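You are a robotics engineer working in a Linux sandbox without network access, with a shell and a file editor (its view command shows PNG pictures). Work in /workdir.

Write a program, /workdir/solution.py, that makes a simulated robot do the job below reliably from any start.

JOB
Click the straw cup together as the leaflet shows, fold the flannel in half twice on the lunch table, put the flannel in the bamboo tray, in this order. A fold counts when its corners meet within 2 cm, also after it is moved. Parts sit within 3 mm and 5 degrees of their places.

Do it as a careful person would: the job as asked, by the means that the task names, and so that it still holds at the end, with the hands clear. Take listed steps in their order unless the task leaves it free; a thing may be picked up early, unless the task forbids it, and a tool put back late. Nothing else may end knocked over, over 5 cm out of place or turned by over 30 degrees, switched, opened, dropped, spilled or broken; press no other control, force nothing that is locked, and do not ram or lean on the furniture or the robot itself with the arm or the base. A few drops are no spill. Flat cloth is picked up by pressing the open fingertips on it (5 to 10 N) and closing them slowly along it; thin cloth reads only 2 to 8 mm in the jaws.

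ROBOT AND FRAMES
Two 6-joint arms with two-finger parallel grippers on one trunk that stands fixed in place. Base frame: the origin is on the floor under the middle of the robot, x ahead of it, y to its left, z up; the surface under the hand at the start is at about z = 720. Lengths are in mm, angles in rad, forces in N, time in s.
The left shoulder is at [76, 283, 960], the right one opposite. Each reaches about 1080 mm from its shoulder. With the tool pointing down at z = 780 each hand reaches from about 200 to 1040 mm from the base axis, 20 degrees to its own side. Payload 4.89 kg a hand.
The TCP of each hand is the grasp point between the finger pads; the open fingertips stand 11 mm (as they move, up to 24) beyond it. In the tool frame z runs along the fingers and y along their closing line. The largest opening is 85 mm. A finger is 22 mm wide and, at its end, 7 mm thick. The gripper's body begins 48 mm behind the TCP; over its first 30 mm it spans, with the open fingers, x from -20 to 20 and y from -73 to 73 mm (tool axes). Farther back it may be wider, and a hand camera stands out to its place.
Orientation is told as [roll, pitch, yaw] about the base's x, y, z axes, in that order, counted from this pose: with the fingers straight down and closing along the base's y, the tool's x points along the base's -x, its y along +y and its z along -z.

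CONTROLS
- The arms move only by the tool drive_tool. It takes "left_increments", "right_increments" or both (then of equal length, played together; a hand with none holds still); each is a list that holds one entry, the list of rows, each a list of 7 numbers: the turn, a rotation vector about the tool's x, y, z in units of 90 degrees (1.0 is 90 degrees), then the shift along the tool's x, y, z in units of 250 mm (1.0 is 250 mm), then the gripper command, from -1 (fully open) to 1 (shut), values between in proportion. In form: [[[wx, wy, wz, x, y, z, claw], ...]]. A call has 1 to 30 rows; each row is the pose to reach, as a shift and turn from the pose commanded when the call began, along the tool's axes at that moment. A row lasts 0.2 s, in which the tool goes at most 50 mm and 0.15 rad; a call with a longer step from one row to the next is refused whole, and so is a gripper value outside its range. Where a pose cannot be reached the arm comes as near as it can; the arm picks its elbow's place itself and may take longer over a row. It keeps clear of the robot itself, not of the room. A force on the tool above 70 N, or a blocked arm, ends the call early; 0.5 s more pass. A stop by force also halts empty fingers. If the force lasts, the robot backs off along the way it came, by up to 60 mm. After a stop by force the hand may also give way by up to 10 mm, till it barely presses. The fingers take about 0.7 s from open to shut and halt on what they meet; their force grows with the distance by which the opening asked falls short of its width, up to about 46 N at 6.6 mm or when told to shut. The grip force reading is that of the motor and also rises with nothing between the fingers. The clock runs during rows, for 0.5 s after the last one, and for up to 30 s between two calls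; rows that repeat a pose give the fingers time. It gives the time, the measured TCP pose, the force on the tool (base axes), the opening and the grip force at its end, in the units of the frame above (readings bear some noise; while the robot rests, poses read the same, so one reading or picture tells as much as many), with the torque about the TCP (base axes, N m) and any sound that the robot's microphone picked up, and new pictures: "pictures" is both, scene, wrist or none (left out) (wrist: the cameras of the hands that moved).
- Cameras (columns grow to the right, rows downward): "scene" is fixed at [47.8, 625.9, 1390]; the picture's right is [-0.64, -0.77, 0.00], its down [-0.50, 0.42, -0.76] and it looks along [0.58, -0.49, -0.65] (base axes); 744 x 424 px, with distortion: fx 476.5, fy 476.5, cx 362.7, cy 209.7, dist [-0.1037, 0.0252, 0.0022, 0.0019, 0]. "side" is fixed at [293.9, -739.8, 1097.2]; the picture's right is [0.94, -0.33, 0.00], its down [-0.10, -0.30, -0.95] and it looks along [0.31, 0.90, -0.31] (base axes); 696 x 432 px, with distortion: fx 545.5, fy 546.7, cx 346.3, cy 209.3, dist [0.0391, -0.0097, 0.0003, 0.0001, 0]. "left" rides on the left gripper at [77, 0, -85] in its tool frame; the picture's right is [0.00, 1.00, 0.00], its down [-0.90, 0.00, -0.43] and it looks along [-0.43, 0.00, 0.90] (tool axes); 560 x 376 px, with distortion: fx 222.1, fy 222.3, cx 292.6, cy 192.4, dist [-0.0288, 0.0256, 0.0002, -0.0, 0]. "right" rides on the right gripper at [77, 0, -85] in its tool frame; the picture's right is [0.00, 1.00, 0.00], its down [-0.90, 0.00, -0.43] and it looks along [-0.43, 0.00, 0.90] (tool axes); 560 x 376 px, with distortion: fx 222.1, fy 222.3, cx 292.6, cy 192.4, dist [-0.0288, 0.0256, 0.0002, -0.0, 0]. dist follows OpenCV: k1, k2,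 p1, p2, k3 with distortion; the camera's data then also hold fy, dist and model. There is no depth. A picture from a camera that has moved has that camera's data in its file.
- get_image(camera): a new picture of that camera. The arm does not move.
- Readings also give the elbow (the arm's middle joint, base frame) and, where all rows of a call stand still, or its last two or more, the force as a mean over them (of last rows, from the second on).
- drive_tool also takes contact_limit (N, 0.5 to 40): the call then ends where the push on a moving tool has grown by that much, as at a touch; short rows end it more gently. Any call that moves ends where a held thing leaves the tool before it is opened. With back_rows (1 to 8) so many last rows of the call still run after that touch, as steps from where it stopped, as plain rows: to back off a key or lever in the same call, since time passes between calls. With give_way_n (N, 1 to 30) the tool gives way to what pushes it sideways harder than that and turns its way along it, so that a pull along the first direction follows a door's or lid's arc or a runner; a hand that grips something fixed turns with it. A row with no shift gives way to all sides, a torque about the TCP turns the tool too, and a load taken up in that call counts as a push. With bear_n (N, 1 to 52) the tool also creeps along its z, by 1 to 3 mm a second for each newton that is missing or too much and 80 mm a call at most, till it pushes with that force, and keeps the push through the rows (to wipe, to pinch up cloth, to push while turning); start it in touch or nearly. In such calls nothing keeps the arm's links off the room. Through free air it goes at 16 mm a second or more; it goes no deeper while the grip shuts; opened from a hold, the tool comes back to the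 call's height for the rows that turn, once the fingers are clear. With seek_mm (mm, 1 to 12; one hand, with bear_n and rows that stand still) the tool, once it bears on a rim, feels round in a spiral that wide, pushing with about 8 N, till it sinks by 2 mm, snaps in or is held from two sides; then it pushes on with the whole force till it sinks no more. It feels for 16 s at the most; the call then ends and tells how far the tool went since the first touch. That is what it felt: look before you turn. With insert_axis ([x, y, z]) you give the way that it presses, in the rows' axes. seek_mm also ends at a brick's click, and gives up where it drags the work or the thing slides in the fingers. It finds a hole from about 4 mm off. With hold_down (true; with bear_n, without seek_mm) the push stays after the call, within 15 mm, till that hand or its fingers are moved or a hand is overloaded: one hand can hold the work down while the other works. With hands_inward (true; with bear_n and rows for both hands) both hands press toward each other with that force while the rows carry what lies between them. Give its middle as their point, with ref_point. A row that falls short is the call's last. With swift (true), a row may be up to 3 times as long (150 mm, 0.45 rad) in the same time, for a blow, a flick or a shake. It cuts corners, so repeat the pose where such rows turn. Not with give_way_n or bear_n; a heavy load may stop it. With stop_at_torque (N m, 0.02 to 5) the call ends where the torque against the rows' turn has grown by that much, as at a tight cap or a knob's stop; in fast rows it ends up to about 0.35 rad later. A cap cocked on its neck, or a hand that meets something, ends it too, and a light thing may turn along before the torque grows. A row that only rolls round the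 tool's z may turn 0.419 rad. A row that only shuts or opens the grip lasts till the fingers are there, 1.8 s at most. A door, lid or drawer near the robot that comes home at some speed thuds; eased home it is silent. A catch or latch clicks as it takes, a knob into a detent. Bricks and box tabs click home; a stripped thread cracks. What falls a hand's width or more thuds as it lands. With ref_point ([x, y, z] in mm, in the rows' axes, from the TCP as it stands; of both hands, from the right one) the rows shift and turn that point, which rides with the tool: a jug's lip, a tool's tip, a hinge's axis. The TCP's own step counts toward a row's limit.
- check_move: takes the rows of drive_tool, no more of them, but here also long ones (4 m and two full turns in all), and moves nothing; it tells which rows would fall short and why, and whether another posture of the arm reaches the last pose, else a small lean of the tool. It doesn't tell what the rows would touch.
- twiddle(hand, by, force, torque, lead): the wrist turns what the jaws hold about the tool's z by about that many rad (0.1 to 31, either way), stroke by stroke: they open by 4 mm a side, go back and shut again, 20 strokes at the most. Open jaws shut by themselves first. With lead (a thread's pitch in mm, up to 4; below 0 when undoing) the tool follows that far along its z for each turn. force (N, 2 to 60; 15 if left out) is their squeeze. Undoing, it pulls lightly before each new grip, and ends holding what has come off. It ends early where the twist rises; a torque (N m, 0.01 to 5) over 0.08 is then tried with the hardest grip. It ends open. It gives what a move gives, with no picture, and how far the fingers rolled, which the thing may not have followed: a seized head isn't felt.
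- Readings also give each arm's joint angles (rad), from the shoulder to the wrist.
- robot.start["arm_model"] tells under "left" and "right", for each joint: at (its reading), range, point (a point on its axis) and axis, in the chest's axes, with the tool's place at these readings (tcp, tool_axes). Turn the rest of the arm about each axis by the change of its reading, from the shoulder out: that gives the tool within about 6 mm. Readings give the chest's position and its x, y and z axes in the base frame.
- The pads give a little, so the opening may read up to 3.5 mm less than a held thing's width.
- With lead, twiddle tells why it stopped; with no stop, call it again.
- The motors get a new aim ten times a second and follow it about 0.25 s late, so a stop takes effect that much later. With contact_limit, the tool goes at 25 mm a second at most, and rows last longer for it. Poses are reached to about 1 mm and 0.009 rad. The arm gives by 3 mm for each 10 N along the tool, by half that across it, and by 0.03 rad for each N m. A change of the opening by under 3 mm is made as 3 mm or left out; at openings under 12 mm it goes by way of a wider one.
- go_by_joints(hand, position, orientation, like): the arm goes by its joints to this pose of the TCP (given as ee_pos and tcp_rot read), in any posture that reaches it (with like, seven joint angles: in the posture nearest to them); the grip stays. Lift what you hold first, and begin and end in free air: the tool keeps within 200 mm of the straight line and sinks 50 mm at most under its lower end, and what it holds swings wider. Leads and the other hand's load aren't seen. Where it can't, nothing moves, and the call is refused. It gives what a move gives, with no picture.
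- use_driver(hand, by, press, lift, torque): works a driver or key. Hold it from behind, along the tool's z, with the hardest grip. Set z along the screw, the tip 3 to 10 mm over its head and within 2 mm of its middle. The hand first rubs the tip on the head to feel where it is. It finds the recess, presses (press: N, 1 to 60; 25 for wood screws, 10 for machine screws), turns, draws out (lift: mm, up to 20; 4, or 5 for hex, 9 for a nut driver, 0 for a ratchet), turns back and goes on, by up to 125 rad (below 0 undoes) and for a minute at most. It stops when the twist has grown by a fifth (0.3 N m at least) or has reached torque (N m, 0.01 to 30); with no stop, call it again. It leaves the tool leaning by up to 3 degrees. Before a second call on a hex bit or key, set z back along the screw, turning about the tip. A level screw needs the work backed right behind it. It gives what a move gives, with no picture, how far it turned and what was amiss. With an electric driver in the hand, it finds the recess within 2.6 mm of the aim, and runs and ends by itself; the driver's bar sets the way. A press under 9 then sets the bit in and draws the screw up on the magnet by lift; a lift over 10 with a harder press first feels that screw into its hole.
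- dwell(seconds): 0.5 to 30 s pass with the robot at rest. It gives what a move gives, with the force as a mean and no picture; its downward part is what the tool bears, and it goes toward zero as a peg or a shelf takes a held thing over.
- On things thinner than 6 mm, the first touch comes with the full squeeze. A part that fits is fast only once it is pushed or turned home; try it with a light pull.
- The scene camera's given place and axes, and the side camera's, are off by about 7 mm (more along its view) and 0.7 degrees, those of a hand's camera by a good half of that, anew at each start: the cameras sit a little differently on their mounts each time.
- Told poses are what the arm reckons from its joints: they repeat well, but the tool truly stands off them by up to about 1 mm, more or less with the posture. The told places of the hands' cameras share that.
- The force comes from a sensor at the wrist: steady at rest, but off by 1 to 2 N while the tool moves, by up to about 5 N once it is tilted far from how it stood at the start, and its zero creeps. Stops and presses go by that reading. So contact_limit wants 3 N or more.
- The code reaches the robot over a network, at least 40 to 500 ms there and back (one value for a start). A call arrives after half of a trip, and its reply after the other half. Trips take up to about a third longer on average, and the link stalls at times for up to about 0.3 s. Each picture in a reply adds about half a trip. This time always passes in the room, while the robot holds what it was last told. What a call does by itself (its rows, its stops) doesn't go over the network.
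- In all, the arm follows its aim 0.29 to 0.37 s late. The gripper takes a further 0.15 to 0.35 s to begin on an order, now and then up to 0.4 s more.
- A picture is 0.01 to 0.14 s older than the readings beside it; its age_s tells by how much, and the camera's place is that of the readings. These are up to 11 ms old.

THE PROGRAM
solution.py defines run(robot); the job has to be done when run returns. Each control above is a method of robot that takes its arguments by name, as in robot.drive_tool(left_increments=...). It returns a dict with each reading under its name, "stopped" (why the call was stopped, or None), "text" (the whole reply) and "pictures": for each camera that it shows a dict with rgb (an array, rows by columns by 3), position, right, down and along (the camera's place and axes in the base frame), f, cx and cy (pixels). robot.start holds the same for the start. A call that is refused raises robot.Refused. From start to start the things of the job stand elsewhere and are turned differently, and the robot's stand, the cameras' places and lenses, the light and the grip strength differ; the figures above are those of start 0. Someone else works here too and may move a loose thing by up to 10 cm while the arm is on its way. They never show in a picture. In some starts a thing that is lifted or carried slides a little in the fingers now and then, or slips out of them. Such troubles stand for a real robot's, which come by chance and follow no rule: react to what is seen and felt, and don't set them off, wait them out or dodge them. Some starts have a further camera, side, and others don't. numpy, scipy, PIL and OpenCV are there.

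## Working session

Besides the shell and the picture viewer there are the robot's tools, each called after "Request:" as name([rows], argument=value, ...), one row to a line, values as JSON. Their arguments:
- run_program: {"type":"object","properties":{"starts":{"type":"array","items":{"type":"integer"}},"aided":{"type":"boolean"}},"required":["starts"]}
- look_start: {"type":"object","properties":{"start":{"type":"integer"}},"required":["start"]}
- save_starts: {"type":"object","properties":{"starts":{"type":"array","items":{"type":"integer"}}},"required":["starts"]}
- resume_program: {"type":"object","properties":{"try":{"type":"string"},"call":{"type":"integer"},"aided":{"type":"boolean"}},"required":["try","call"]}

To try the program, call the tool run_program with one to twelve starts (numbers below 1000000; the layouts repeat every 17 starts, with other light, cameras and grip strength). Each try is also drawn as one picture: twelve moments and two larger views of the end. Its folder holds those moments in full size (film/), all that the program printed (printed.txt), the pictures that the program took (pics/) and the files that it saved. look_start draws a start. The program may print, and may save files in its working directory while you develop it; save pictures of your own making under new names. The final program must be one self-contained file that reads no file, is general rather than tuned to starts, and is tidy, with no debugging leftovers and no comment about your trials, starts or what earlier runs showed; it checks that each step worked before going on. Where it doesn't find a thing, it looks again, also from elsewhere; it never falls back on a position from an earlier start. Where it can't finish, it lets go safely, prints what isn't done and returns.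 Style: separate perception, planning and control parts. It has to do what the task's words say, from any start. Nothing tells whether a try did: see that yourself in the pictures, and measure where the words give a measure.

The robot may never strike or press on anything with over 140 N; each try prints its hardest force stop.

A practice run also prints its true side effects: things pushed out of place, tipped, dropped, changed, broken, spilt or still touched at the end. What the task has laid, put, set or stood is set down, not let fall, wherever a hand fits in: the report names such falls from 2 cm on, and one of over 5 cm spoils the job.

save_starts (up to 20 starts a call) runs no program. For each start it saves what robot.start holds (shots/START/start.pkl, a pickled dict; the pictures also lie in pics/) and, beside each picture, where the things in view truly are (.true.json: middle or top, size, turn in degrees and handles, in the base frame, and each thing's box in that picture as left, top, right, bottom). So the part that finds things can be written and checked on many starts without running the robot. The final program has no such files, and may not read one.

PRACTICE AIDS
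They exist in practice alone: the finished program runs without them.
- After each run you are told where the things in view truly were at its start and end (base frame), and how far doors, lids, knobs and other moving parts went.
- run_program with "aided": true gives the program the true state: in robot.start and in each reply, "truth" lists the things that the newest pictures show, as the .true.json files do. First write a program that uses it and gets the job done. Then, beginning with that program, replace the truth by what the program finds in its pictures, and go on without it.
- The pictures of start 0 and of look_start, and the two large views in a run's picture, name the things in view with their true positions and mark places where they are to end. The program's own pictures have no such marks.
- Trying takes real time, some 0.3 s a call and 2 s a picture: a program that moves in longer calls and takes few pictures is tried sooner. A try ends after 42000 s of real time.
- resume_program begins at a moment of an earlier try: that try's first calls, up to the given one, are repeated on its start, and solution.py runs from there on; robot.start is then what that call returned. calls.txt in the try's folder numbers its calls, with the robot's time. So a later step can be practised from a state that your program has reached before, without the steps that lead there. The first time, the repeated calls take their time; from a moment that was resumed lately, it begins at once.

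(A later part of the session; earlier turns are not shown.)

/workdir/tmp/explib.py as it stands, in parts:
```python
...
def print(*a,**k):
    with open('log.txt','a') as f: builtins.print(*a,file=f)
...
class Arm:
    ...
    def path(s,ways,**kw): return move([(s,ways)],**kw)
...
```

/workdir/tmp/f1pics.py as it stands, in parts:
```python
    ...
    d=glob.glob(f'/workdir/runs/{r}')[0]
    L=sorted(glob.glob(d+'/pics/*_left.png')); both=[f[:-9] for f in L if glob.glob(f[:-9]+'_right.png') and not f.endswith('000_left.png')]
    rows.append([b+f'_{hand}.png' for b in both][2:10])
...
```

Request:
run_program(starts=[672,673,674,675,676,677,678,679,680,681], aided=false)

```text
start 672: the program ran to its end; ended at 624 s after 236 calls; force stops 0; side effects: none; picture: runs/072_start672/film.png
truly, at the start (base frame, mm): two-handled cup holder middle [707.0, -201.0, 756.0], turned -3.0 degrees; white cup liner middle [687.0, -318.0, 773.0], turned -92.0 degrees; purple name band middle [681.0, -414.0, 735.0], turned -92.0 degrees; blue straw middle [686.0, -491.0, 790.0], turned -92.0 degrees; yellow cup lid middle [597.0, -318.0, 742.0], turned -92.0 degrees; pink mouthpiece middle [589.0, -402.0, 743.0], turned -92.0 degrees; green straw cover middle [592.0, -472.0, 762.0], turned -92.0 degrees; flannel middle [645.0, 45.0, 738.0], its own corners [[549.0, 57.0, 723.0], [632.0, -17.0, 723.0], [821.0, 77.0, 723.0], [611.0, 152.0, 725.0]], 38% lying open; lunch table top [800.0, -50.0, 720.0], turned -180.0 degrees; cloth tray top [546.0, 285.0, 725.0], turned -93.0 degrees; bamboo tray middle [546.0, 285.0, 729.0], turned -93.0 degrees; cup parts board middle [640.0, -394.0, 742.0], turned -92.0 degrees
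truly, at the end (base frame, mm): two-handled cup holder middle [498.0, -573.0, 756.0], turned -90.0 degrees; white cup liner middle [498.0, -574.0, 773.0], turned -16.0 degrees; purple name band middle [497.0, -573.0, 773.0], turned -74.0 degrees; blue straw middle [499.0, -574.0, 799.0], turned -94.0 degrees; yellow cup lid middle [498.0, -574.0, 823.0], turned -81.0 degrees; pink mouthpiece middle [499.0, -574.0, 866.0], turned -70.0 degrees; green straw cover middle [498.0, -574.0, 855.0], turned -91.0 degrees; flannel middle [540.0, 285.0, 740.0], its own corners [[607.0, 349.0, 728.0], [605.0, 356.0, 747.0], [613.0, 349.0, 740.0], [607.0, 351.0, 734.0]], 27% lying open; lunch table top [800.0, -50.0, 720.0], turned -180.0 degrees; cloth tray top [546.0, 285.0, 725.0], turned -93.0 degrees; bamboo tray middle [546.0, 285.0, 729.0], turned -93.0 degrees; cup parts board middle [640.0, -394.0, 742.0], turned -92.0 degrees

start 673: the program ran to its end; ended at 658 s after 245 calls; force stops 0; side effects: none; picture: runs/072_start673/film.png
truly, at the start (base frame, mm): two-handled cup holder middle [752.0, -77.0, 756.0], turned -5.0 degrees; white cup liner middle [800.0, -220.0, 769.0], turned 107.0 degrees; purple name band middle [737.0, -313.0, 735.0], turned -90.0 degrees; blue straw middle [745.0, -390.0, 790.0], turned -90.0 degrees; yellow cup lid middle [650.0, -220.0, 742.0], turned -90.0 degrees; pink mouthpiece middle [645.0, -305.0, 743.0], turned -90.0 degrees; green straw cover middle [650.0, -375.0, 762.0], turned -90.0 degrees; flannel middle [695.0, 145.0, 739.0], its own corners [[599.0, 156.0, 723.0], [682.0, 83.0, 723.0], [870.0, 173.0, 723.0], [658.0, 243.0, 744.0]], 37% lying open; lunch table top [850.0, 50.0, 720.0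], turned 180.0 degrees; cloth tray top [637.0, 355.0, 725.0], turned -103.0 degrees; bamboo tray middle [637.0, 355.0, 729.0], turned -103.0 degrees; cup parts board middle [695.0, -295.0, 742.0], turned -90.0 degrees
truly, at the end (base frame, mm): two-handled cup holder middle [547.0, -471.0, 756.0], turned -90.0 degrees; white cup liner middle [547.0, -471.0, 773.0], turned -168.0 degrees; purple name band middle [547.0, -470.0, 773.0], turned -75.0 degrees; blue straw middle [547.0, -472.0, 799.0], turned -85.0 degrees; yellow cup lid middle [547.0, -471.0, 823.0], turned -80.0 degrees; pink mouthpiece middle [547.0, -472.0, 867.0], turned -66.0 degrees; green straw cover middle [547.0, -471.0, 855.0], turned -90.0 degrees; flannel middle [635.0, 347.0, 740.0], its own corners [[584.0, 424.0, 728.0], [584.0, 425.0, 757.0], [586.0, 428.0, 741.0], [586.0, 430.0, 736.0]], 26% lying open; lunch table top [850.0, 50.0, 720.0], turned 180.0 degrees; cloth tray top [637.0, 355.0, 725.0], turned -103.0 degrees; bamboo tray middle [637.0, 355.0, 729.0], turned -103.0 degrees; cup parts board middle [695.0, -295.0, 742.0], turned -90.0 degrees; straw cup leaflet middle [1033.0, 112.0, 853.0], turned -80.0 degrees

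start 674: the program ran to its end; ended at 686 s after 298 calls; force stops 0; side effects: none; picture: runs/072_start674/film.png
truly, at the start (base frame, mm): two-handled cup holder middle [714.0, -121.0, 756.0], turned 93.0 degrees; white cup liner middle [740.0, -267.0, 773.0], turned -90.0 degrees; purple name band middle [737.0, -363.0, 735.0], turned -90.0 degrees; blue straw middle [745.0, -440.0, 790.0], turned -90.0 degrees; yellow cup lid middle [650.0, -270.0, 742.0], turned -90.0 degrees; pink mouthpiece middle [645.0, -355.0, 743.0], turned -90.0 degrees; green straw cover middle [650.0, -425.0, 762.0], turned -90.0 degrees; flannel middle [695.0, 95.0, 738.0], its own corners [[599.0, 107.0, 723.0], [682.0, 33.0, 723.0], [871.0, 126.0, 723.0], [661.0, 201.0, 725.0]], 38% lying open; lunch table top [850.0, 0.0, 720.0], turned 180.0 degrees; cloth tray top [718.0, 350.0, 725.0], turned -112.0 degrees; cup parts board middle [695.0, -345.0, 742.0], turned -90.0 degrees; bamboo tray middle [718.0, 350.0, 729.0], turned -112.0 degrees
truly, at the end (base frame, mm): two-handled cup holder middle [546.0, -521.0, 756.0], turned 90.0 degrees; white cup liner middle [547.0, -521.0, 773.0], turned 165.0 degrees; purple name band middle [546.0, -521.0, 773.0], turned -71.0 degrees; blue straw middle [547.0, -521.0, 799.0], turned -89.0 degrees; yellow cup lid middle [547.0, -521.0, 823.0], turned -75.0 degrees; pink mouthpiece middle [547.0, -521.0, 866.0], turned -70.0 degrees; green straw cover middle [547.0, -521.0, 855.0], turned -88.0 degrees; flannel middle [714.0, 350.0, 741.0], its own corners [[674.0, 434.0, 728.0], [675.0, 434.0, 756.0], [676.0, 440.0, 740.0], [672.0, 435.0, 734.0]], 26% lying open; lunch table top [850.0, 0.0, 720.0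], turned 180.0 degrees; cloth tray top [718.0, 350.0, 725.0], turned -112.0 degrees; bamboo tray middle [718.0, 350.0, 729.0], turned -112.0 degrees; cup parts board middle [695.0, -345.0, 742.0], turned -90.0 degrees; straw cup leaflet middle [1015.0, -1.0, 853.0], turned -80.0 degrees

start 675: the program ran to its end; ended at 778 s after 259 calls; force stops 1, the hardest at 81 N; side effects: none; picture: runs/072_start675/film.png
truly, at the start (base frame, mm): two-handled cup holder middle [682.0, 9.0, 756.0], turned -168.0 degrees; white cup liner middle [690.0, -117.0, 773.0], turned -90.0 degrees; purple name band middle [687.0, -213.0, 735.0], turned -90.0 degrees; blue straw middle [695.0, -290.0, 790.0], turned -90.0 degrees; yellow cup lid middle [600.0, -120.0, 742.0], turned -90.0 degrees; pink mouthpiece middle [595.0, -205.0, 743.0], turned -90.0 degrees; green straw cover middle [600.0, -275.0, 762.0], turned -90.0 degrees; flannel middle [645.0, 245.0, 740.0], its own corners [[550.0, 258.0, 723.0], [632.0, 183.0, 723.0], [820.0, 278.0, 723.0], [613.0, 352.0, 741.0]], 37% lying open; lunch table top [800.0, 150.0, 720.0], turned 180.0 degrees; cloth tray top [576.0, 444.0, 725.0], turned -111.0 degrees; bamboo tray middle [576.0, 444.0, 729.0], turned -111.0 degrees; cup parts board middle [645.0, -195.0, 742.0], turned -90.0 degrees; straw cup leaflet middle [982.0, 232.0, 853.0], turned -81.0 degrees
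truly, at the end (base frame, mm): two-handled cup holder middle [500.0, -367.0, 756.0], turned -91.0 degrees; white cup liner middle [500.0, -367.0, 773.0], turned -173.0 degrees; purple name band middle [500.0, -367.0, 773.0], turned -16.0 degrees; blue straw middle [500.0, -366.0, 799.0], turned -104.0 degrees; yellow cup lid middle [500.0, -367.0, 823.0], turned -99.0 degrees; pink mouthpiece middle [500.0, -366.0, 866.0], turned -59.0 degrees; green straw cover middle [500.0, -367.0, 855.0], turned -99.0 degrees; flannel middle [576.0, 440.0, 740.0], its own corners [[537.0, 526.0, 728.0], [539.0, 527.0, 757.0], [550.0, 533.0, 739.0], [541.0, 530.0, 736.0]], 26% lying open; lunch table top [800.0, 150.0, 720.0], turned 180.0 degrees; cloth tray top [576.0, 444.0, 725.0], turned -111.0 degrees; bamboo tray middle [576.0, 444.0, 729.0], turned -111.0 degrees; cup parts board middle [645.0, -195.0, 742.0], turned -90.0 degrees; straw cup leaflet middle [982.0, 232.0, 853.0], turned -81.0 degrees

start 676: the program ran to its end; ended at 899 s after 353 calls; force stops 0; side effects: none; picture: runs/072_start676/film.png
truly, at the start (base frame, mm): two-handled cup holder middle [603.0, -72.0, 756.0], turned 84.0 degrees; white cup liner middle [640.0, -217.0, 773.0], turned -90.0 degrees; purple name band middle [637.0, -313.0, 735.0], turned -90.0 degrees; blue straw middle [645.0, -390.0, 790.0], turned -90.0 degrees; yellow cup lid middle [550.0, -220.0, 742.0], turned -90.0 degrees; pink mouthpiece middle [545.0, -305.0, 743.0], turned -90.0 degrees; green straw cover middle [550.0, -375.0, 762.0], turned -90.0 degrees; flannel middle [595.0, 145.0, 738.0], its own corners [[499.0, 157.0, 723.0], [582.0, 83.0, 723.0], [771.0, 176.0, 723.0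], [561.0, 251.0, 725.0]], 38% lying open; lunch table top [750.0, 50.0, 720.0], turned 180.0 degrees; cloth tray top [535.0, 386.0, 725.0], turned -96.0 degrees; cup parts board middle [595.0, -295.0, 742.0], turned -90.0 degrees; bamboo tray middle [535.0, 386.0, 729.0], turned -96.0 degrees; straw cup leaflet middle [922.0, -15.0, 853.0], turned -89.0 degrees
truly, at the end (base frame, mm): two-handled cup holder middle [448.0, -471.0, 756.0], turned 90.0 degrees; white cup liner middle [447.0, -470.0, 773.0], turned 179.0 degrees; purple name band middle [448.0, -471.0, 773.0], turned 164.0 degrees; blue straw middle [447.0, -470.0, 799.0], turned -88.0 degrees; yellow cup lid middle [447.0, -470.0, 823.0], turned 153.0 degrees; pink mouthpiece middle [447.0, -470.0, 866.0], turned 127.0 degrees; green straw cover middle [447.0, -470.0, 855.0], turned 12.0 degrees; flannel middle [531.0, 382.0, 738.0], its own corners [[597.0, 444.0, 728.0], [603.0, 452.0, 747.0], [613.0, 446.0, 737.0], [601.0, 443.0, 734.0]], 28% lying open; lunch table top [750.0, 50.0, 720.0], turned 180.0 degrees; cloth tray top [535.0, 386.0, 725.0], turned -96.0 degrees; bamboo tray middle [535.0, 386.0, 729.0], turned -96.0 degrees; cup parts board middle [595.0, -295.0, 742.0], turned -90.0 degrees

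start 677: the program ran to its end; ended at 746 s after 279 calls; force stops 0; side effects: none; picture: runs/072_start677/film.png
truly, at the start (base frame, mm): two-handled cup holder middle [623.0, -137.0, 756.0], turned 17.0 degrees; white cup liner middle [640.0, -267.0, 773.0], turned -90.0 degrees; purple name band middle [637.0, -363.0, 735.0], turned -90.0 degrees; blue straw middle [645.0, -440.0, 790.0], turned -90.0 degrees; yellow cup lid middle [550.0, -270.0, 742.0], turned -90.0 degrees; pink mouthpiece middle [699.0, -269.0, 728.0], turned -23.0 degrees; green straw cover middle [550.0, -425.0, 762.0], turned -90.0 degrees; flannel middle [596.0, 94.0, 739.0], its own corners [[500.0, 107.0, 723.0], [582.0, 33.0, 723.0], [770.0, 128.0, 723.0], [566.0, 199.0, 724.0]], 36% lying open; lunch table top [750.0, 0.0, 720.0], turned 180.0 degrees; cloth tray top [584.0, 306.0, 725.0], turned -105.0 degrees; bamboo tray middle [584.0, 306.0, 729.0], turned -105.0 degrees; cup parts board middle [595.0, -345.0, 742.0], turned -90.0 degrees; straw cup leaflet middle [914.0, 86.0, 853.0], turned -83.0 degrees
truly, at the end (base frame, mm): two-handled cup holder middle [447.0, -524.0, 756.0], turned 90.0 degrees; white cup liner middle [447.0, -525.0, 773.0], turned 165.0 degrees; purple name band middle [448.0, -524.0, 773.0], turned -75.0 degrees; blue straw middle [447.0, -525.0, 799.0], turned -85.0 degrees; yellow cup lid middle [447.0, -525.0, 823.0], turned 144.0 degrees; pink mouthpiece middle [447.0, -525.0, 866.0], turned 130.0 degrees; green straw cover middle [447.0, -525.0, 855.0], turned -32.0 degrees; flannel middle [584.0, 305.0, 740.0], its own corners [[535.0, 388.0, 728.0], [533.0, 388.0, 747.0], [538.0, 385.0, 742.0], [533.0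, 390.0, 737.0]], 26% lying open; lunch table top [750.0, 0.0, 720.0], turned 180.0 degrees; cloth tray top [584.0, 306.0, 725.0], turned -105.0 degrees; bamboo tray middle [584.0, 306.0, 729.0], turned -105.0 degrees; cup parts board middle [595.0, -345.0, 742.0], turned -90.0 degrees; straw cup leaflet middle [914.0, 86.0, 853.0], turned -83.0 degrees

start 678: the program ran to its end; ended at 677 s after 249 calls; force stops 0; side effects: none; picture: runs/072_start678/film.png
truly, at the start (base frame, mm): two-handled cup holder middle [709.0, -54.0, 756.0], turned 176.0 degrees; white cup liner middle [690.0, -167.0, 773.0], turned -90.0 degrees; purple name band middle [687.0, -263.0, 735.0], turned -90.0 degrees; blue straw middle [695.0, -340.0, 790.0], turned -90.0 degrees; yellow cup lid middle [600.0, -170.0, 742.0], turned -90.0 degrees; pink mouthpiece middle [595.0, -255.0, 743.0], turned -90.0 degrees; green straw cover middle [600.0, -325.0, 762.0], turned -90.0 degrees; flannel middle [645.0, 195.0, 739.0], its own corners [[550.0, 207.0, 723.0], [632.0, 133.0, 723.0], [819.0, 223.0, 723.0], [607.0, 297.0, 740.0]], 36% lying open; lunch table top [800.0, 100.0, 720.0], turned 180.0 degrees; cloth tray top [599.0, 415.0, 725.0], turned -111.0 degrees; cup parts board middle [645.0, -245.0, 742.0], turned -90.0 degrees; bamboo tray middle [599.0, 415.0, 729.0], turned -111.0 degrees
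truly, at the end (base frame, mm): two-handled cup holder middle [498.0, -419.0, 756.0], turned 90.0 degrees; white cup liner middle [498.0, -419.0, 773.0], turned 1.0 degrees; purple name band middle [498.0, -419.0, 773.0], turned -11.0 degrees; blue straw middle [497.0, -419.0, 799.0], turned -91.0 degrees; yellow cup lid middle [498.0, -419.0, 823.0], turned -118.0 degrees; pink mouthpiece middle [497.0, -419.0, 867.0], turned -56.0 degrees; green straw cover middle [498.0, -419.0, 855.0], turned -90.0 degrees; flannel middle [600.0, 408.0, 740.0], its own corners [[564.0, 494.0, 728.0], [562.0, 493.0, 757.0], [563.0, 498.0, 741.0], [562.0, 497.0, 734.0]], 26% lying open; lunch table top [800.0, 100.0, 720.0], turned 180.0 degrees; cloth tray top [599.0, 415.0, 725.0], turned -111.0 degrees; bamboo tray middle [599.0, 415.0, 729.0], turned -111.0 degrees; cup parts board middle [645.0, -245.0, 742.0], turned -90.0 degrees; straw cup leaflet middle [974.0, 219.0, 853.0], turned -77.0 degrees

start 679: the program ran to its end; ended at 583 s after 231 calls; force stops 0; side effects: none; picture: runs/072_start679/film.png
truly, at the start (base frame, mm): two-handled cup holder middle [776.0, -101.0, 756.0], turned -129.0 degrees; white cup liner middle [755.0, -272.0, 773.0], turned -96.0 degrees; purple name band middle [742.0, -367.0, 735.0], turned -96.0 degrees; blue straw middle [742.0, -445.0, 790.0], turned -96.0 degrees; yellow cup lid middle [665.0, -265.0, 742.0], turned -96.0 degrees; pink mouthpiece middle [651.0, -349.0, 743.0], turned -96.0 degrees; green straw cover middle [649.0, -419.0, 762.0], turned -96.0 degrees; flannel middle [695.0, 95.0, 738.0], its own corners [[599.0, 107.0, 723.0], [682.0, 33.0, 723.0], [871.0, 126.0, 723.0],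 [661.0, 201.0, 725.0]], 38% lying open; lunch table top [850.0, 0.0, 720.0], turned 180.0 degrees; cloth tray top [654.0, 338.0, 725.0], turned -57.0 degrees; cup parts board middle [702.0, -345.0, 742.0], turned -96.0 degrees; bamboo tray middle [654.0, 338.0, 729.0], turned -57.0 degrees
truly, at the end (base frame, mm): two-handled cup holder middle [549.0, -530.0, 756.0], turned -90.0 degrees; white cup liner middle [548.0, -529.0, 773.0], turned 158.0 degrees; purple name band middle [549.0, -529.0, 773.0], turned -72.0 degrees; blue straw middle [548.0, -529.0, 799.0], turned -93.0 degrees; yellow cup lid middle [548.0, -529.0, 823.0], turned -81.0 degrees; pink mouthpiece middle [548.0, -529.0, 866.0], turned -66.0 degrees; green straw cover middle [548.0, -529.0, 855.0], turned -96.0 degrees; flannel middle [644.0, 334.0, 739.0], its own corners [[657.0, 426.0, 728.0], [654.0, 431.0, 749.0], [663.0, 434.0, 741.0], [659.0, 428.0, 734.0]], 28% lying open; lunch table top [850.0, 0.0, 720.0], turned 180.0 degrees; cloth tray top [654.0, 338.0, 725.0], turned -57.0 degrees; bamboo tray middle [654.0, 338.0, 729.0], turned -57.0 degrees; cup parts board middle [702.0, -345.0, 742.0], turned -96.0 degrees

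start 680: the program ran to its end; ended at 588 s after 233 calls; force stops 0; side effects: none; picture: runs/072_start680/film.png
truly, at the start (base frame, mm): two-handled cup holder middle [649.0, -45.0, 756.0], turned -11.0 degrees; white cup liner middle [646.0, -169.0, 773.0], turned -93.0 degrees; purple name band middle [639.0, -264.0, 735.0], turned -93.0 degrees; blue straw middle [644.0, -342.0, 790.0], turned -93.0 degrees; yellow cup lid middle [556.0, -168.0, 742.0], turned -93.0 degrees; pink mouthpiece middle [548.0, -252.0, 743.0], turned -93.0 degrees; green straw cover middle [549.0, -322.0, 762.0], turned -93.0 degrees; flannel middle [595.0, 195.0, 738.0], its own corners [[499.0, 207.0, 723.0], [582.0, 133.0, 723.0], [771.0, 226.0, 723.0], [561.0, 301.0, 725.0]], 38% lying open; lunch table top [750.0, 100.0, 720.0], turned 180.0 degrees; cloth tray top [519.0, 421.0, 725.0], turned -70.0 degrees; cup parts board middle [598.0, -245.0, 742.0], turned -93.0 degrees; bamboo tray middle [519.0, 421.0, 729.0], turned -70.0 degrees
truly, at the end (base frame, mm): two-handled cup holder middle [449.0, -424.0, 756.0], turned -89.0 degrees; white cup liner middle [449.0, -424.0, 773.0], turned 177.0 degrees; purple name band middle [450.0, -424.0, 773.0], turned -75.0 degrees; blue straw middle [449.0, -424.0, 799.0], turned -80.0 degrees; yellow cup lid middle [449.0, -424.0, 823.0], turned -82.0 degrees; pink mouthpiece middle [449.0, -424.0, 866.0], turned -54.0 degrees; green straw cover middle [449.0, -424.0, 855.0], turned -93.0 degrees; flannel middle [526.0, 413.0, 737.0], its own corners [[563.0, 500.0, 728.0], [557.0, 504.0, 750.0], [563.0, 504.0, 741.0], [561.0, 505.0, 734.0]], 27% lying open; lunch table top [750.0, 100.0,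 720.0], turned 180.0 degrees; cloth tray top [519.0, 421.0, 725.0], turned -70.0 degrees; bamboo tray middle [519.0, 421.0, 729.0], turned -70.0 degrees; cup parts board middle [598.0, -245.0, 742.0], turned -93.0 degrees; straw cup leaflet middle [914.0, 163.0, 853.0], turned -75.0 degrees

start 681: the program ran to its end; ended at 589 s after 232 calls; force stops 0; side effects: none; picture: runs/072_start681/film.png
truly, at the start (base frame, mm): two-handled cup holder middle [673.0, -20.0, 756.0], turned 111.0 degrees; white cup liner middle [690.0, -167.0, 773.0], turned -90.0 degrees; purple name band middle [687.0, -263.0, 735.0], turned -90.0 degrees; blue straw middle [695.0, -340.0, 790.0], turned -90.0 degrees; yellow cup lid middle [600.0, -170.0, 742.0], turned -90.0 degrees; pink mouthpiece middle [595.0, -255.0, 743.0], turned -90.0 degrees; green straw cover middle [600.0, -325.0, 762.0], turned -90.0 degrees; flannel middle [645.0, 195.0, 738.0], its own corners [[549.0, 207.0, 723.0], [632.0, 133.0, 723.0], [821.0, 226.0, 723.0], [611.0, 301.0, 725.0]], 38% lying open; lunch table top [800.0, 100.0, 720.0], turned 180.0 degrees; cloth tray top [665.0, 436.0, 725.0], turned -86.0 degrees; bamboo tray middle [665.0, 436.0, 729.0], turned -86.0 degrees; cup parts board middle [645.0, -245.0, 742.0], turned -90.0 degrees
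truly, at the end (base frame, mm): two-handled cup holder middle [500.0, -421.0, 756.0], turned 90.0 degrees; white cup liner middle [501.0, -421.0, 773.0], turned -179.0 degrees; purple name band middle [501.0, -421.0, 773.0], turned -10.0 degrees; blue straw middle [501.0, -421.0, 799.0], turned -90.0 degrees; yellow cup lid middle [501.0, -421.0, 823.0], turned -115.0 degrees; pink mouthpiece middle [502.0, -421.0, 866.0], turned -56.0 degrees; green straw cover middle [501.0, -421.0, 855.0], turned -90.0 degrees; flannel middle [666.0, 426.0, 737.0], its own corners [[722.0, 506.0, 728.0], [720.0, 508.0, 744.0], [735.0, 499.0, 740.0], [726.0, 505.0, 734.0]], 28% lying open; lunch table top [800.0, 100.0, 720.0], turned 180.0 degrees; cloth tray top [665.0, 436.0, 725.0], turned -86.0 degrees; bamboo tray middle [665.0, 436.0, 729.0], turned -86.0 degrees; cup parts board middle [645.0, -245.0, 742.0], turned -90.0 degrees
```

```bash
cd /workdir; cmp solution.py tmp/clean_072.py.txt && echo same; python3 - <<'E'
import numpy as np, itertools
D={672:[[607,349,728],[605,356,747],[613,349,740],[607,351,734]],
673:[[584,424,728],[584,425,757],[586,428,741],[586,430,736]],
674:[[674,434,728],[675,434,756],[676,440,740],[672,435,734]],
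675:[[537,526,728],[539,527,757],[550,533,739],[541,530,736]],
676:[[597,444,728],[603,452,747],[613,446,737],[601,443,734]],
677:[[535,388,728],[533,388,747],[538,385,742],[533,390,737]],
678:[[564,494,728],[562,493,757],[563,498,741],[562,497,734]],
679:[[657,426,728],[654,431,749],[663,434,741],[659,428,734]],
680:[[563,500,728],[557,504,750],[563,504,741],[561,505,734]],
681:[[722,506,728],[720,508,744],[735,499,740],[726,505,734]]}
for k,c in D.items():
    c=np.array(c,float)
    print(k,'xy %.1f'%max(np.linalg.norm((a-b)[:2]) for a,b in itertools.combinations(c,2)),'3d %.1f'%max(np.linalg.norm((a-b)) for a,b in itertools.combinations(c,2)))
E
for d in runs/072_start6*; do echo "== $d: $(cat $d/printed.txt | head -5)"; done; grep -n -i "force\|stop" runs/072_start675/calls.txt | head -20; head -5 runs/072_start675/calls.txt
```

```text
same
672 xy 10.6 3d 20.3
673 xy 6.3 3d 29.0
674 xy 6.4 3d 28.0
675 xy 14.8 3d 29.1
676 xy 16.1 3d 21.5
677 xy 7.1 3d 19.1
678 xy 5.1 3d 29.1
679 xy 10.0 3d 21.8
680 xy 7.2 3d 23.2
681 xy 17.5 3d 19.0
== runs/072_start672: 
== runs/072_start673: 
== runs/072_start674: 
== runs/072_start675: 
== runs/072_start676: 
== runs/072_start677: 
== runs/072_start678: 
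== runs/072_start679: 
== runs/072_start680: 
== runs/072_start681: 
1 2.1 s drive_tool
2 4.6 s drive_tool
3 7.5 s drive_tool
4 16.2 s drive_tool
5 18.9 s drive_tool
```

View /workdir/runs/072_start675/film.png

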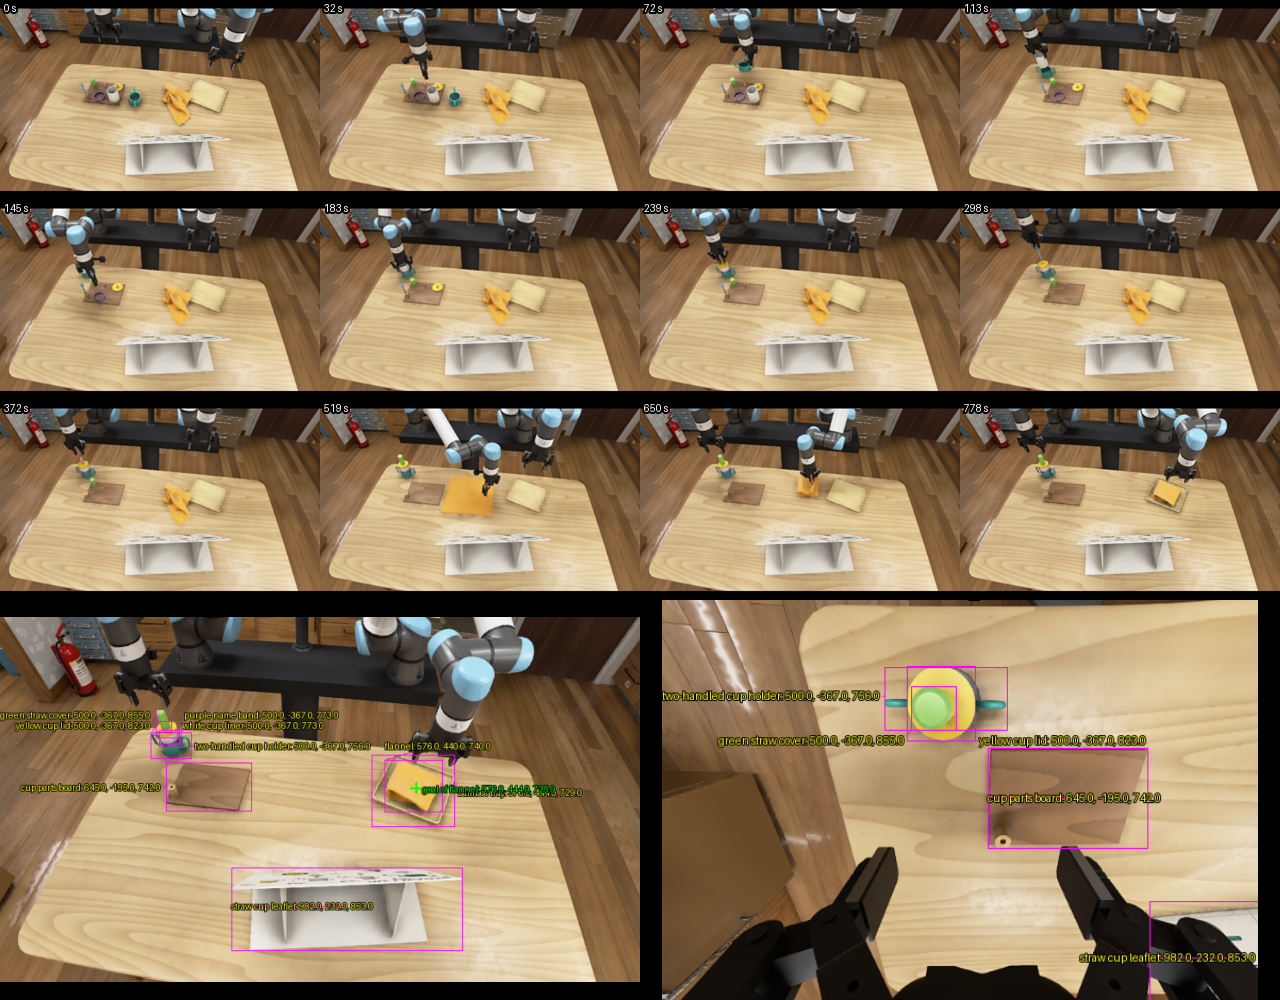

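```bash
cd /workdir; ls runs/072_start675; awk '{printf "%s:%s ", $1,$2} END{print ""}' runs/072_start675/calls.txt; awk '$4!="drive_tool" || NF>4' runs/072_start675/calls.txt | head; python3 - <<'E'
import glob,cv2,numpy as np
T=[]
for d in sorted(glob.glob('runs/072_start6*')):
    f=cv2.imread(d+'/film.png'); h,w=f.shape[:2]
    a=cv2.resize(f[410:590,960:1280],(320,180))
    l=sorted(glob.glob(d+'/pics/*_left.png'))[-1]
    b=cv2.resize(cv2.imread(l),(320,215))
    t=np.vstack([a,b]); cv2.putText(t,d[-3:],(250,200),0,.7,(255,255,255),2); T.append(t)
cv2.imwrite('/tmp/ends.png',np.vstack([np.hstack(T[:5]),np.hstack(T[5:])]))
E
grep -n "open(\|truth\|pickle\|imwrite\|imread\|print(" solution.py
```

```text
calls.txt
film
film.png
pics
printed.txt
solution.py
1:2.1 2:4.6 3:7.5 4:16.2 5:18.9 6:23.2 7:27.7 8:32.2 9:51.1 10:53.6 11:56.1 12:58.5 13:61.4 14:63.0 15:65.4 16:72.5 17:74.9 18:76.9 19:78.7 20:81.0 21:83.5 22:86.0 23:90.1 24:92.6 25:95.1 26:97.9 27:101.0 28:102.7 29:105.7 30:110.3 31:112.8 32:115.5 33:116.9 34:118.4 35:121.9 36:123.4 37:125.1 38:126.7 39:128.4 40:129.9 41:131.1 42:132.4 43:134.2 44:135.9 45:139.5 46:142.0 47:144.6 48:146.8 49:153.9 50:155.6 51:158.6 52:163.7 53:166.1 54:167.8 55:169.2 56:170.7 57:172.2 58:173.8 59:180.3 60:181.6 61:183.1 62:184.8 63:186.2 64:187.7 65:188.9 66:190.2 67:192.1 68:193.7 69:197.7 70:200.2 71:202.7 72:205.3 73:208.2 74:209.8 75:212.2 76:216.3 77:218.7 78:220.4 79:221.8 80:223.3 81:224.8 82:226.6 83:239.2 84:240.5 85:242.0 86:243.8 87:245.5 88:248.6 89:251.1 90:253.6 91:256.9 92:259.8 93:261.4 94:263.8 95:267.5 96:269.9 97:271.6 98:273.6 99:275.1 100:276.6 101:278.2 102:280.4 103:282.1 104:284.3 105:286.0 106:288.1 107:289.8 108:292.0 109:293.6 110:295.8 111:297.5 112:299.6 113:301.3 114:303.5 115:305.1 116:310.2 117:315.4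 118:316.9 119:318.3 120:319.8 121:321.1 122:322.3 123:324.4 124:326.1 125:329.4 126:331.9 127:334.4 128:337.7 129:342.2 130:343.9 131:346.2 132:350.3 133:352.6 134:354.3 135:355.8 136:357.2 137:358.7 138:360.6 139:362.2 140:364.0 141:365.9 142:367.2 143:368.4 144:370.3 145:372.2 146:375.5 147:378.0 148:380.5 149:383.9 150:386.9 151:388.6 152:390.9 153:394.6 154:397.0 155:400.5 156:401.9 157:403.4 158:404.9 159:407.3 160:408.9 161:410.8 162:412.7 163:414.3 164:416.8 165:418.9 166:421.6 167:425.9 168:430.2 169:433.7 170:435.2 171:438.0 172:440.4 173:443.7 174:447.2 175:448.7 176:451.1 177:452.5 178:454.3 179:461.7 180:466.6 181:468.0 182:470.9 183:472.4 184:474.8 185:476.3 186:478.0 187:485.4 188:490.3 189:491.8 190:495.2 191:498.9 192:505.7 193:509.0 194:512.0 195:515.1 196:519.5 197:523.9 198:525.7 199:527.2 200:531.3 201:534.4 202:535.9 203:538.3 204:539.9 205:541.7 206:543.2 207:545.6 208:547.3 209:549.1 210:580.7 211:582.1 212:583.6 213:588.7 214:599.1 215:604.6 216:610.1 217:614.4 218:618.3 219:619.8 220:622.3 221:623.8 222:625.5 223:640.5 224:644.5 225:645.9 226:650.2 227:657.5 228:659.9 229:664.4 230:666.9 231:673.2 232:674.7 233:678.0 234:681.2 235:685.9 236:687.3 237:690.6 238:694.6 239:697.1 240:698.0 241:702.4 242:705.7 243:707.9 244:709.5 245:712.4 246:717.1 247:721.0 248:724.2 249:726.7 250:727.6 251:731.9 252:735.2 253:754.0 254:756.7 255:763.7 256:766.8 257:771.5 258:774.8 259:777.7 
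240 698.0 s check_move
250 727.6 s check_move
2188:            print(f'Not done: {name} ({trouble}).')
2191:                    print(f'Not done: {later[0]}.')
```

View /tmp/ends.png

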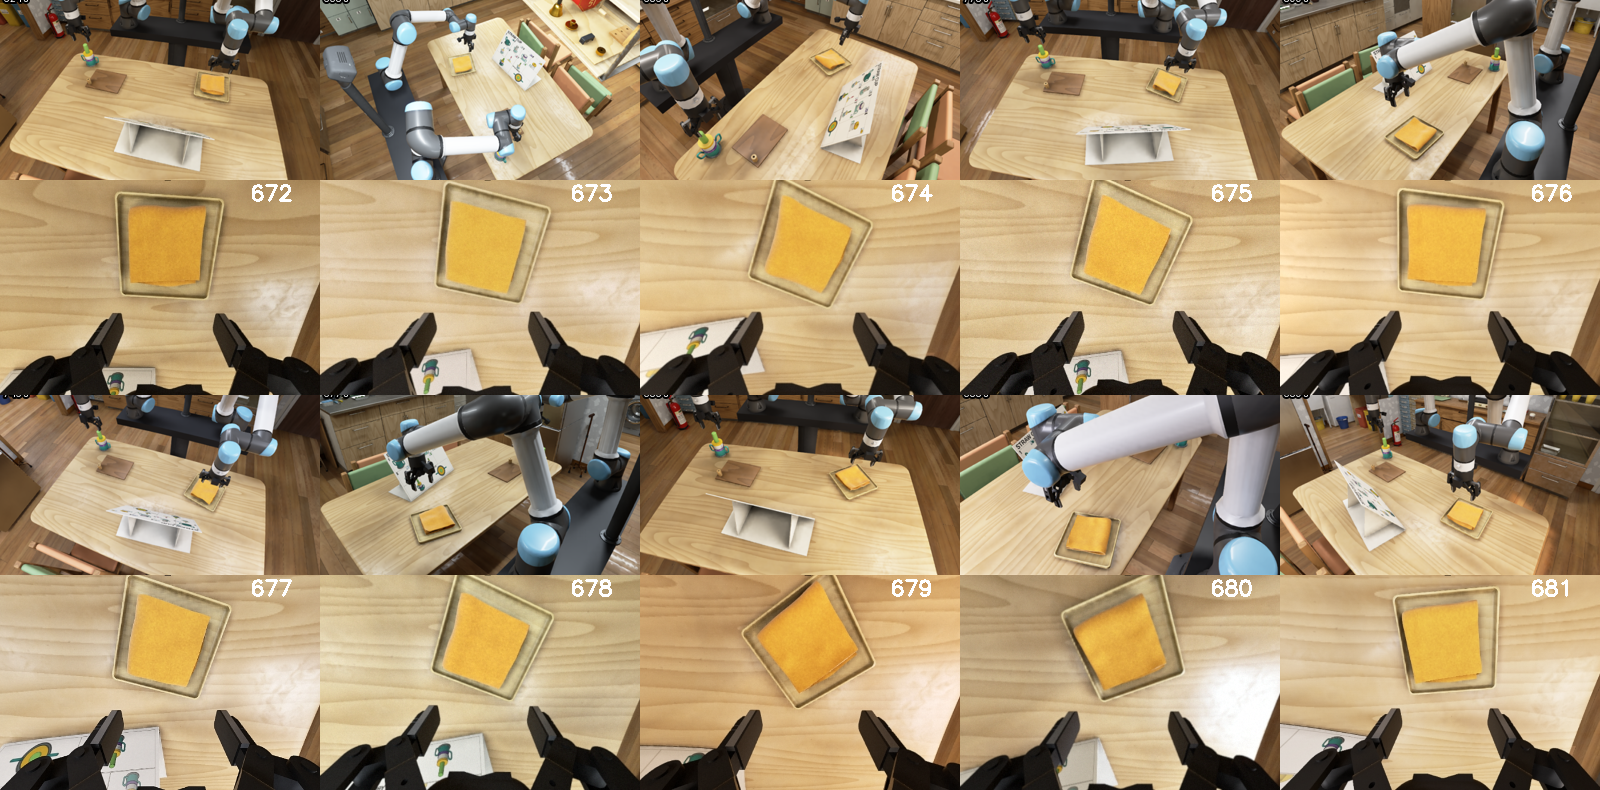

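```bash
cd /workdir; python3 - <<'E'
import glob,cv2,numpy as np,os
def sheet(fs,name,n,w):
    T=[]
    for f in fs:
        im=cv2.resize(cv2.imread(f),(w,int(w*376/560))); cv2.putText(im,f.split('/')[1][-3:]+' '+os.path.basename(f)[:-4],(3,13),0,.42,(255,0,0),1); T.append(im)
    while len(T)%n: T.append(0*T[0])
    cv2.imwrite(name,np.vstack([np.hstack(T[i:i+n]) for i in range(0,len(T),n)]))
P=lambda s: sorted(glob.glob(f'runs/072_start{s}/pics/*.png'))
for s in range(672,682): print(s,len(P(s)))
sheet(P(675)[-9:],'/tmp/a.png',3,480)
sheet([f for f in P(676) if 'right' in f],'/tmp/b.png',9,210)
sheet([f for s in (674,677) for f in P(s) if 'right' in f],'/tmp/c.png',10,190)
E
```

```text
672 58
673 61
674 60
675 63
676 100
677 79
678 58
679 59
680 58
681 59
```

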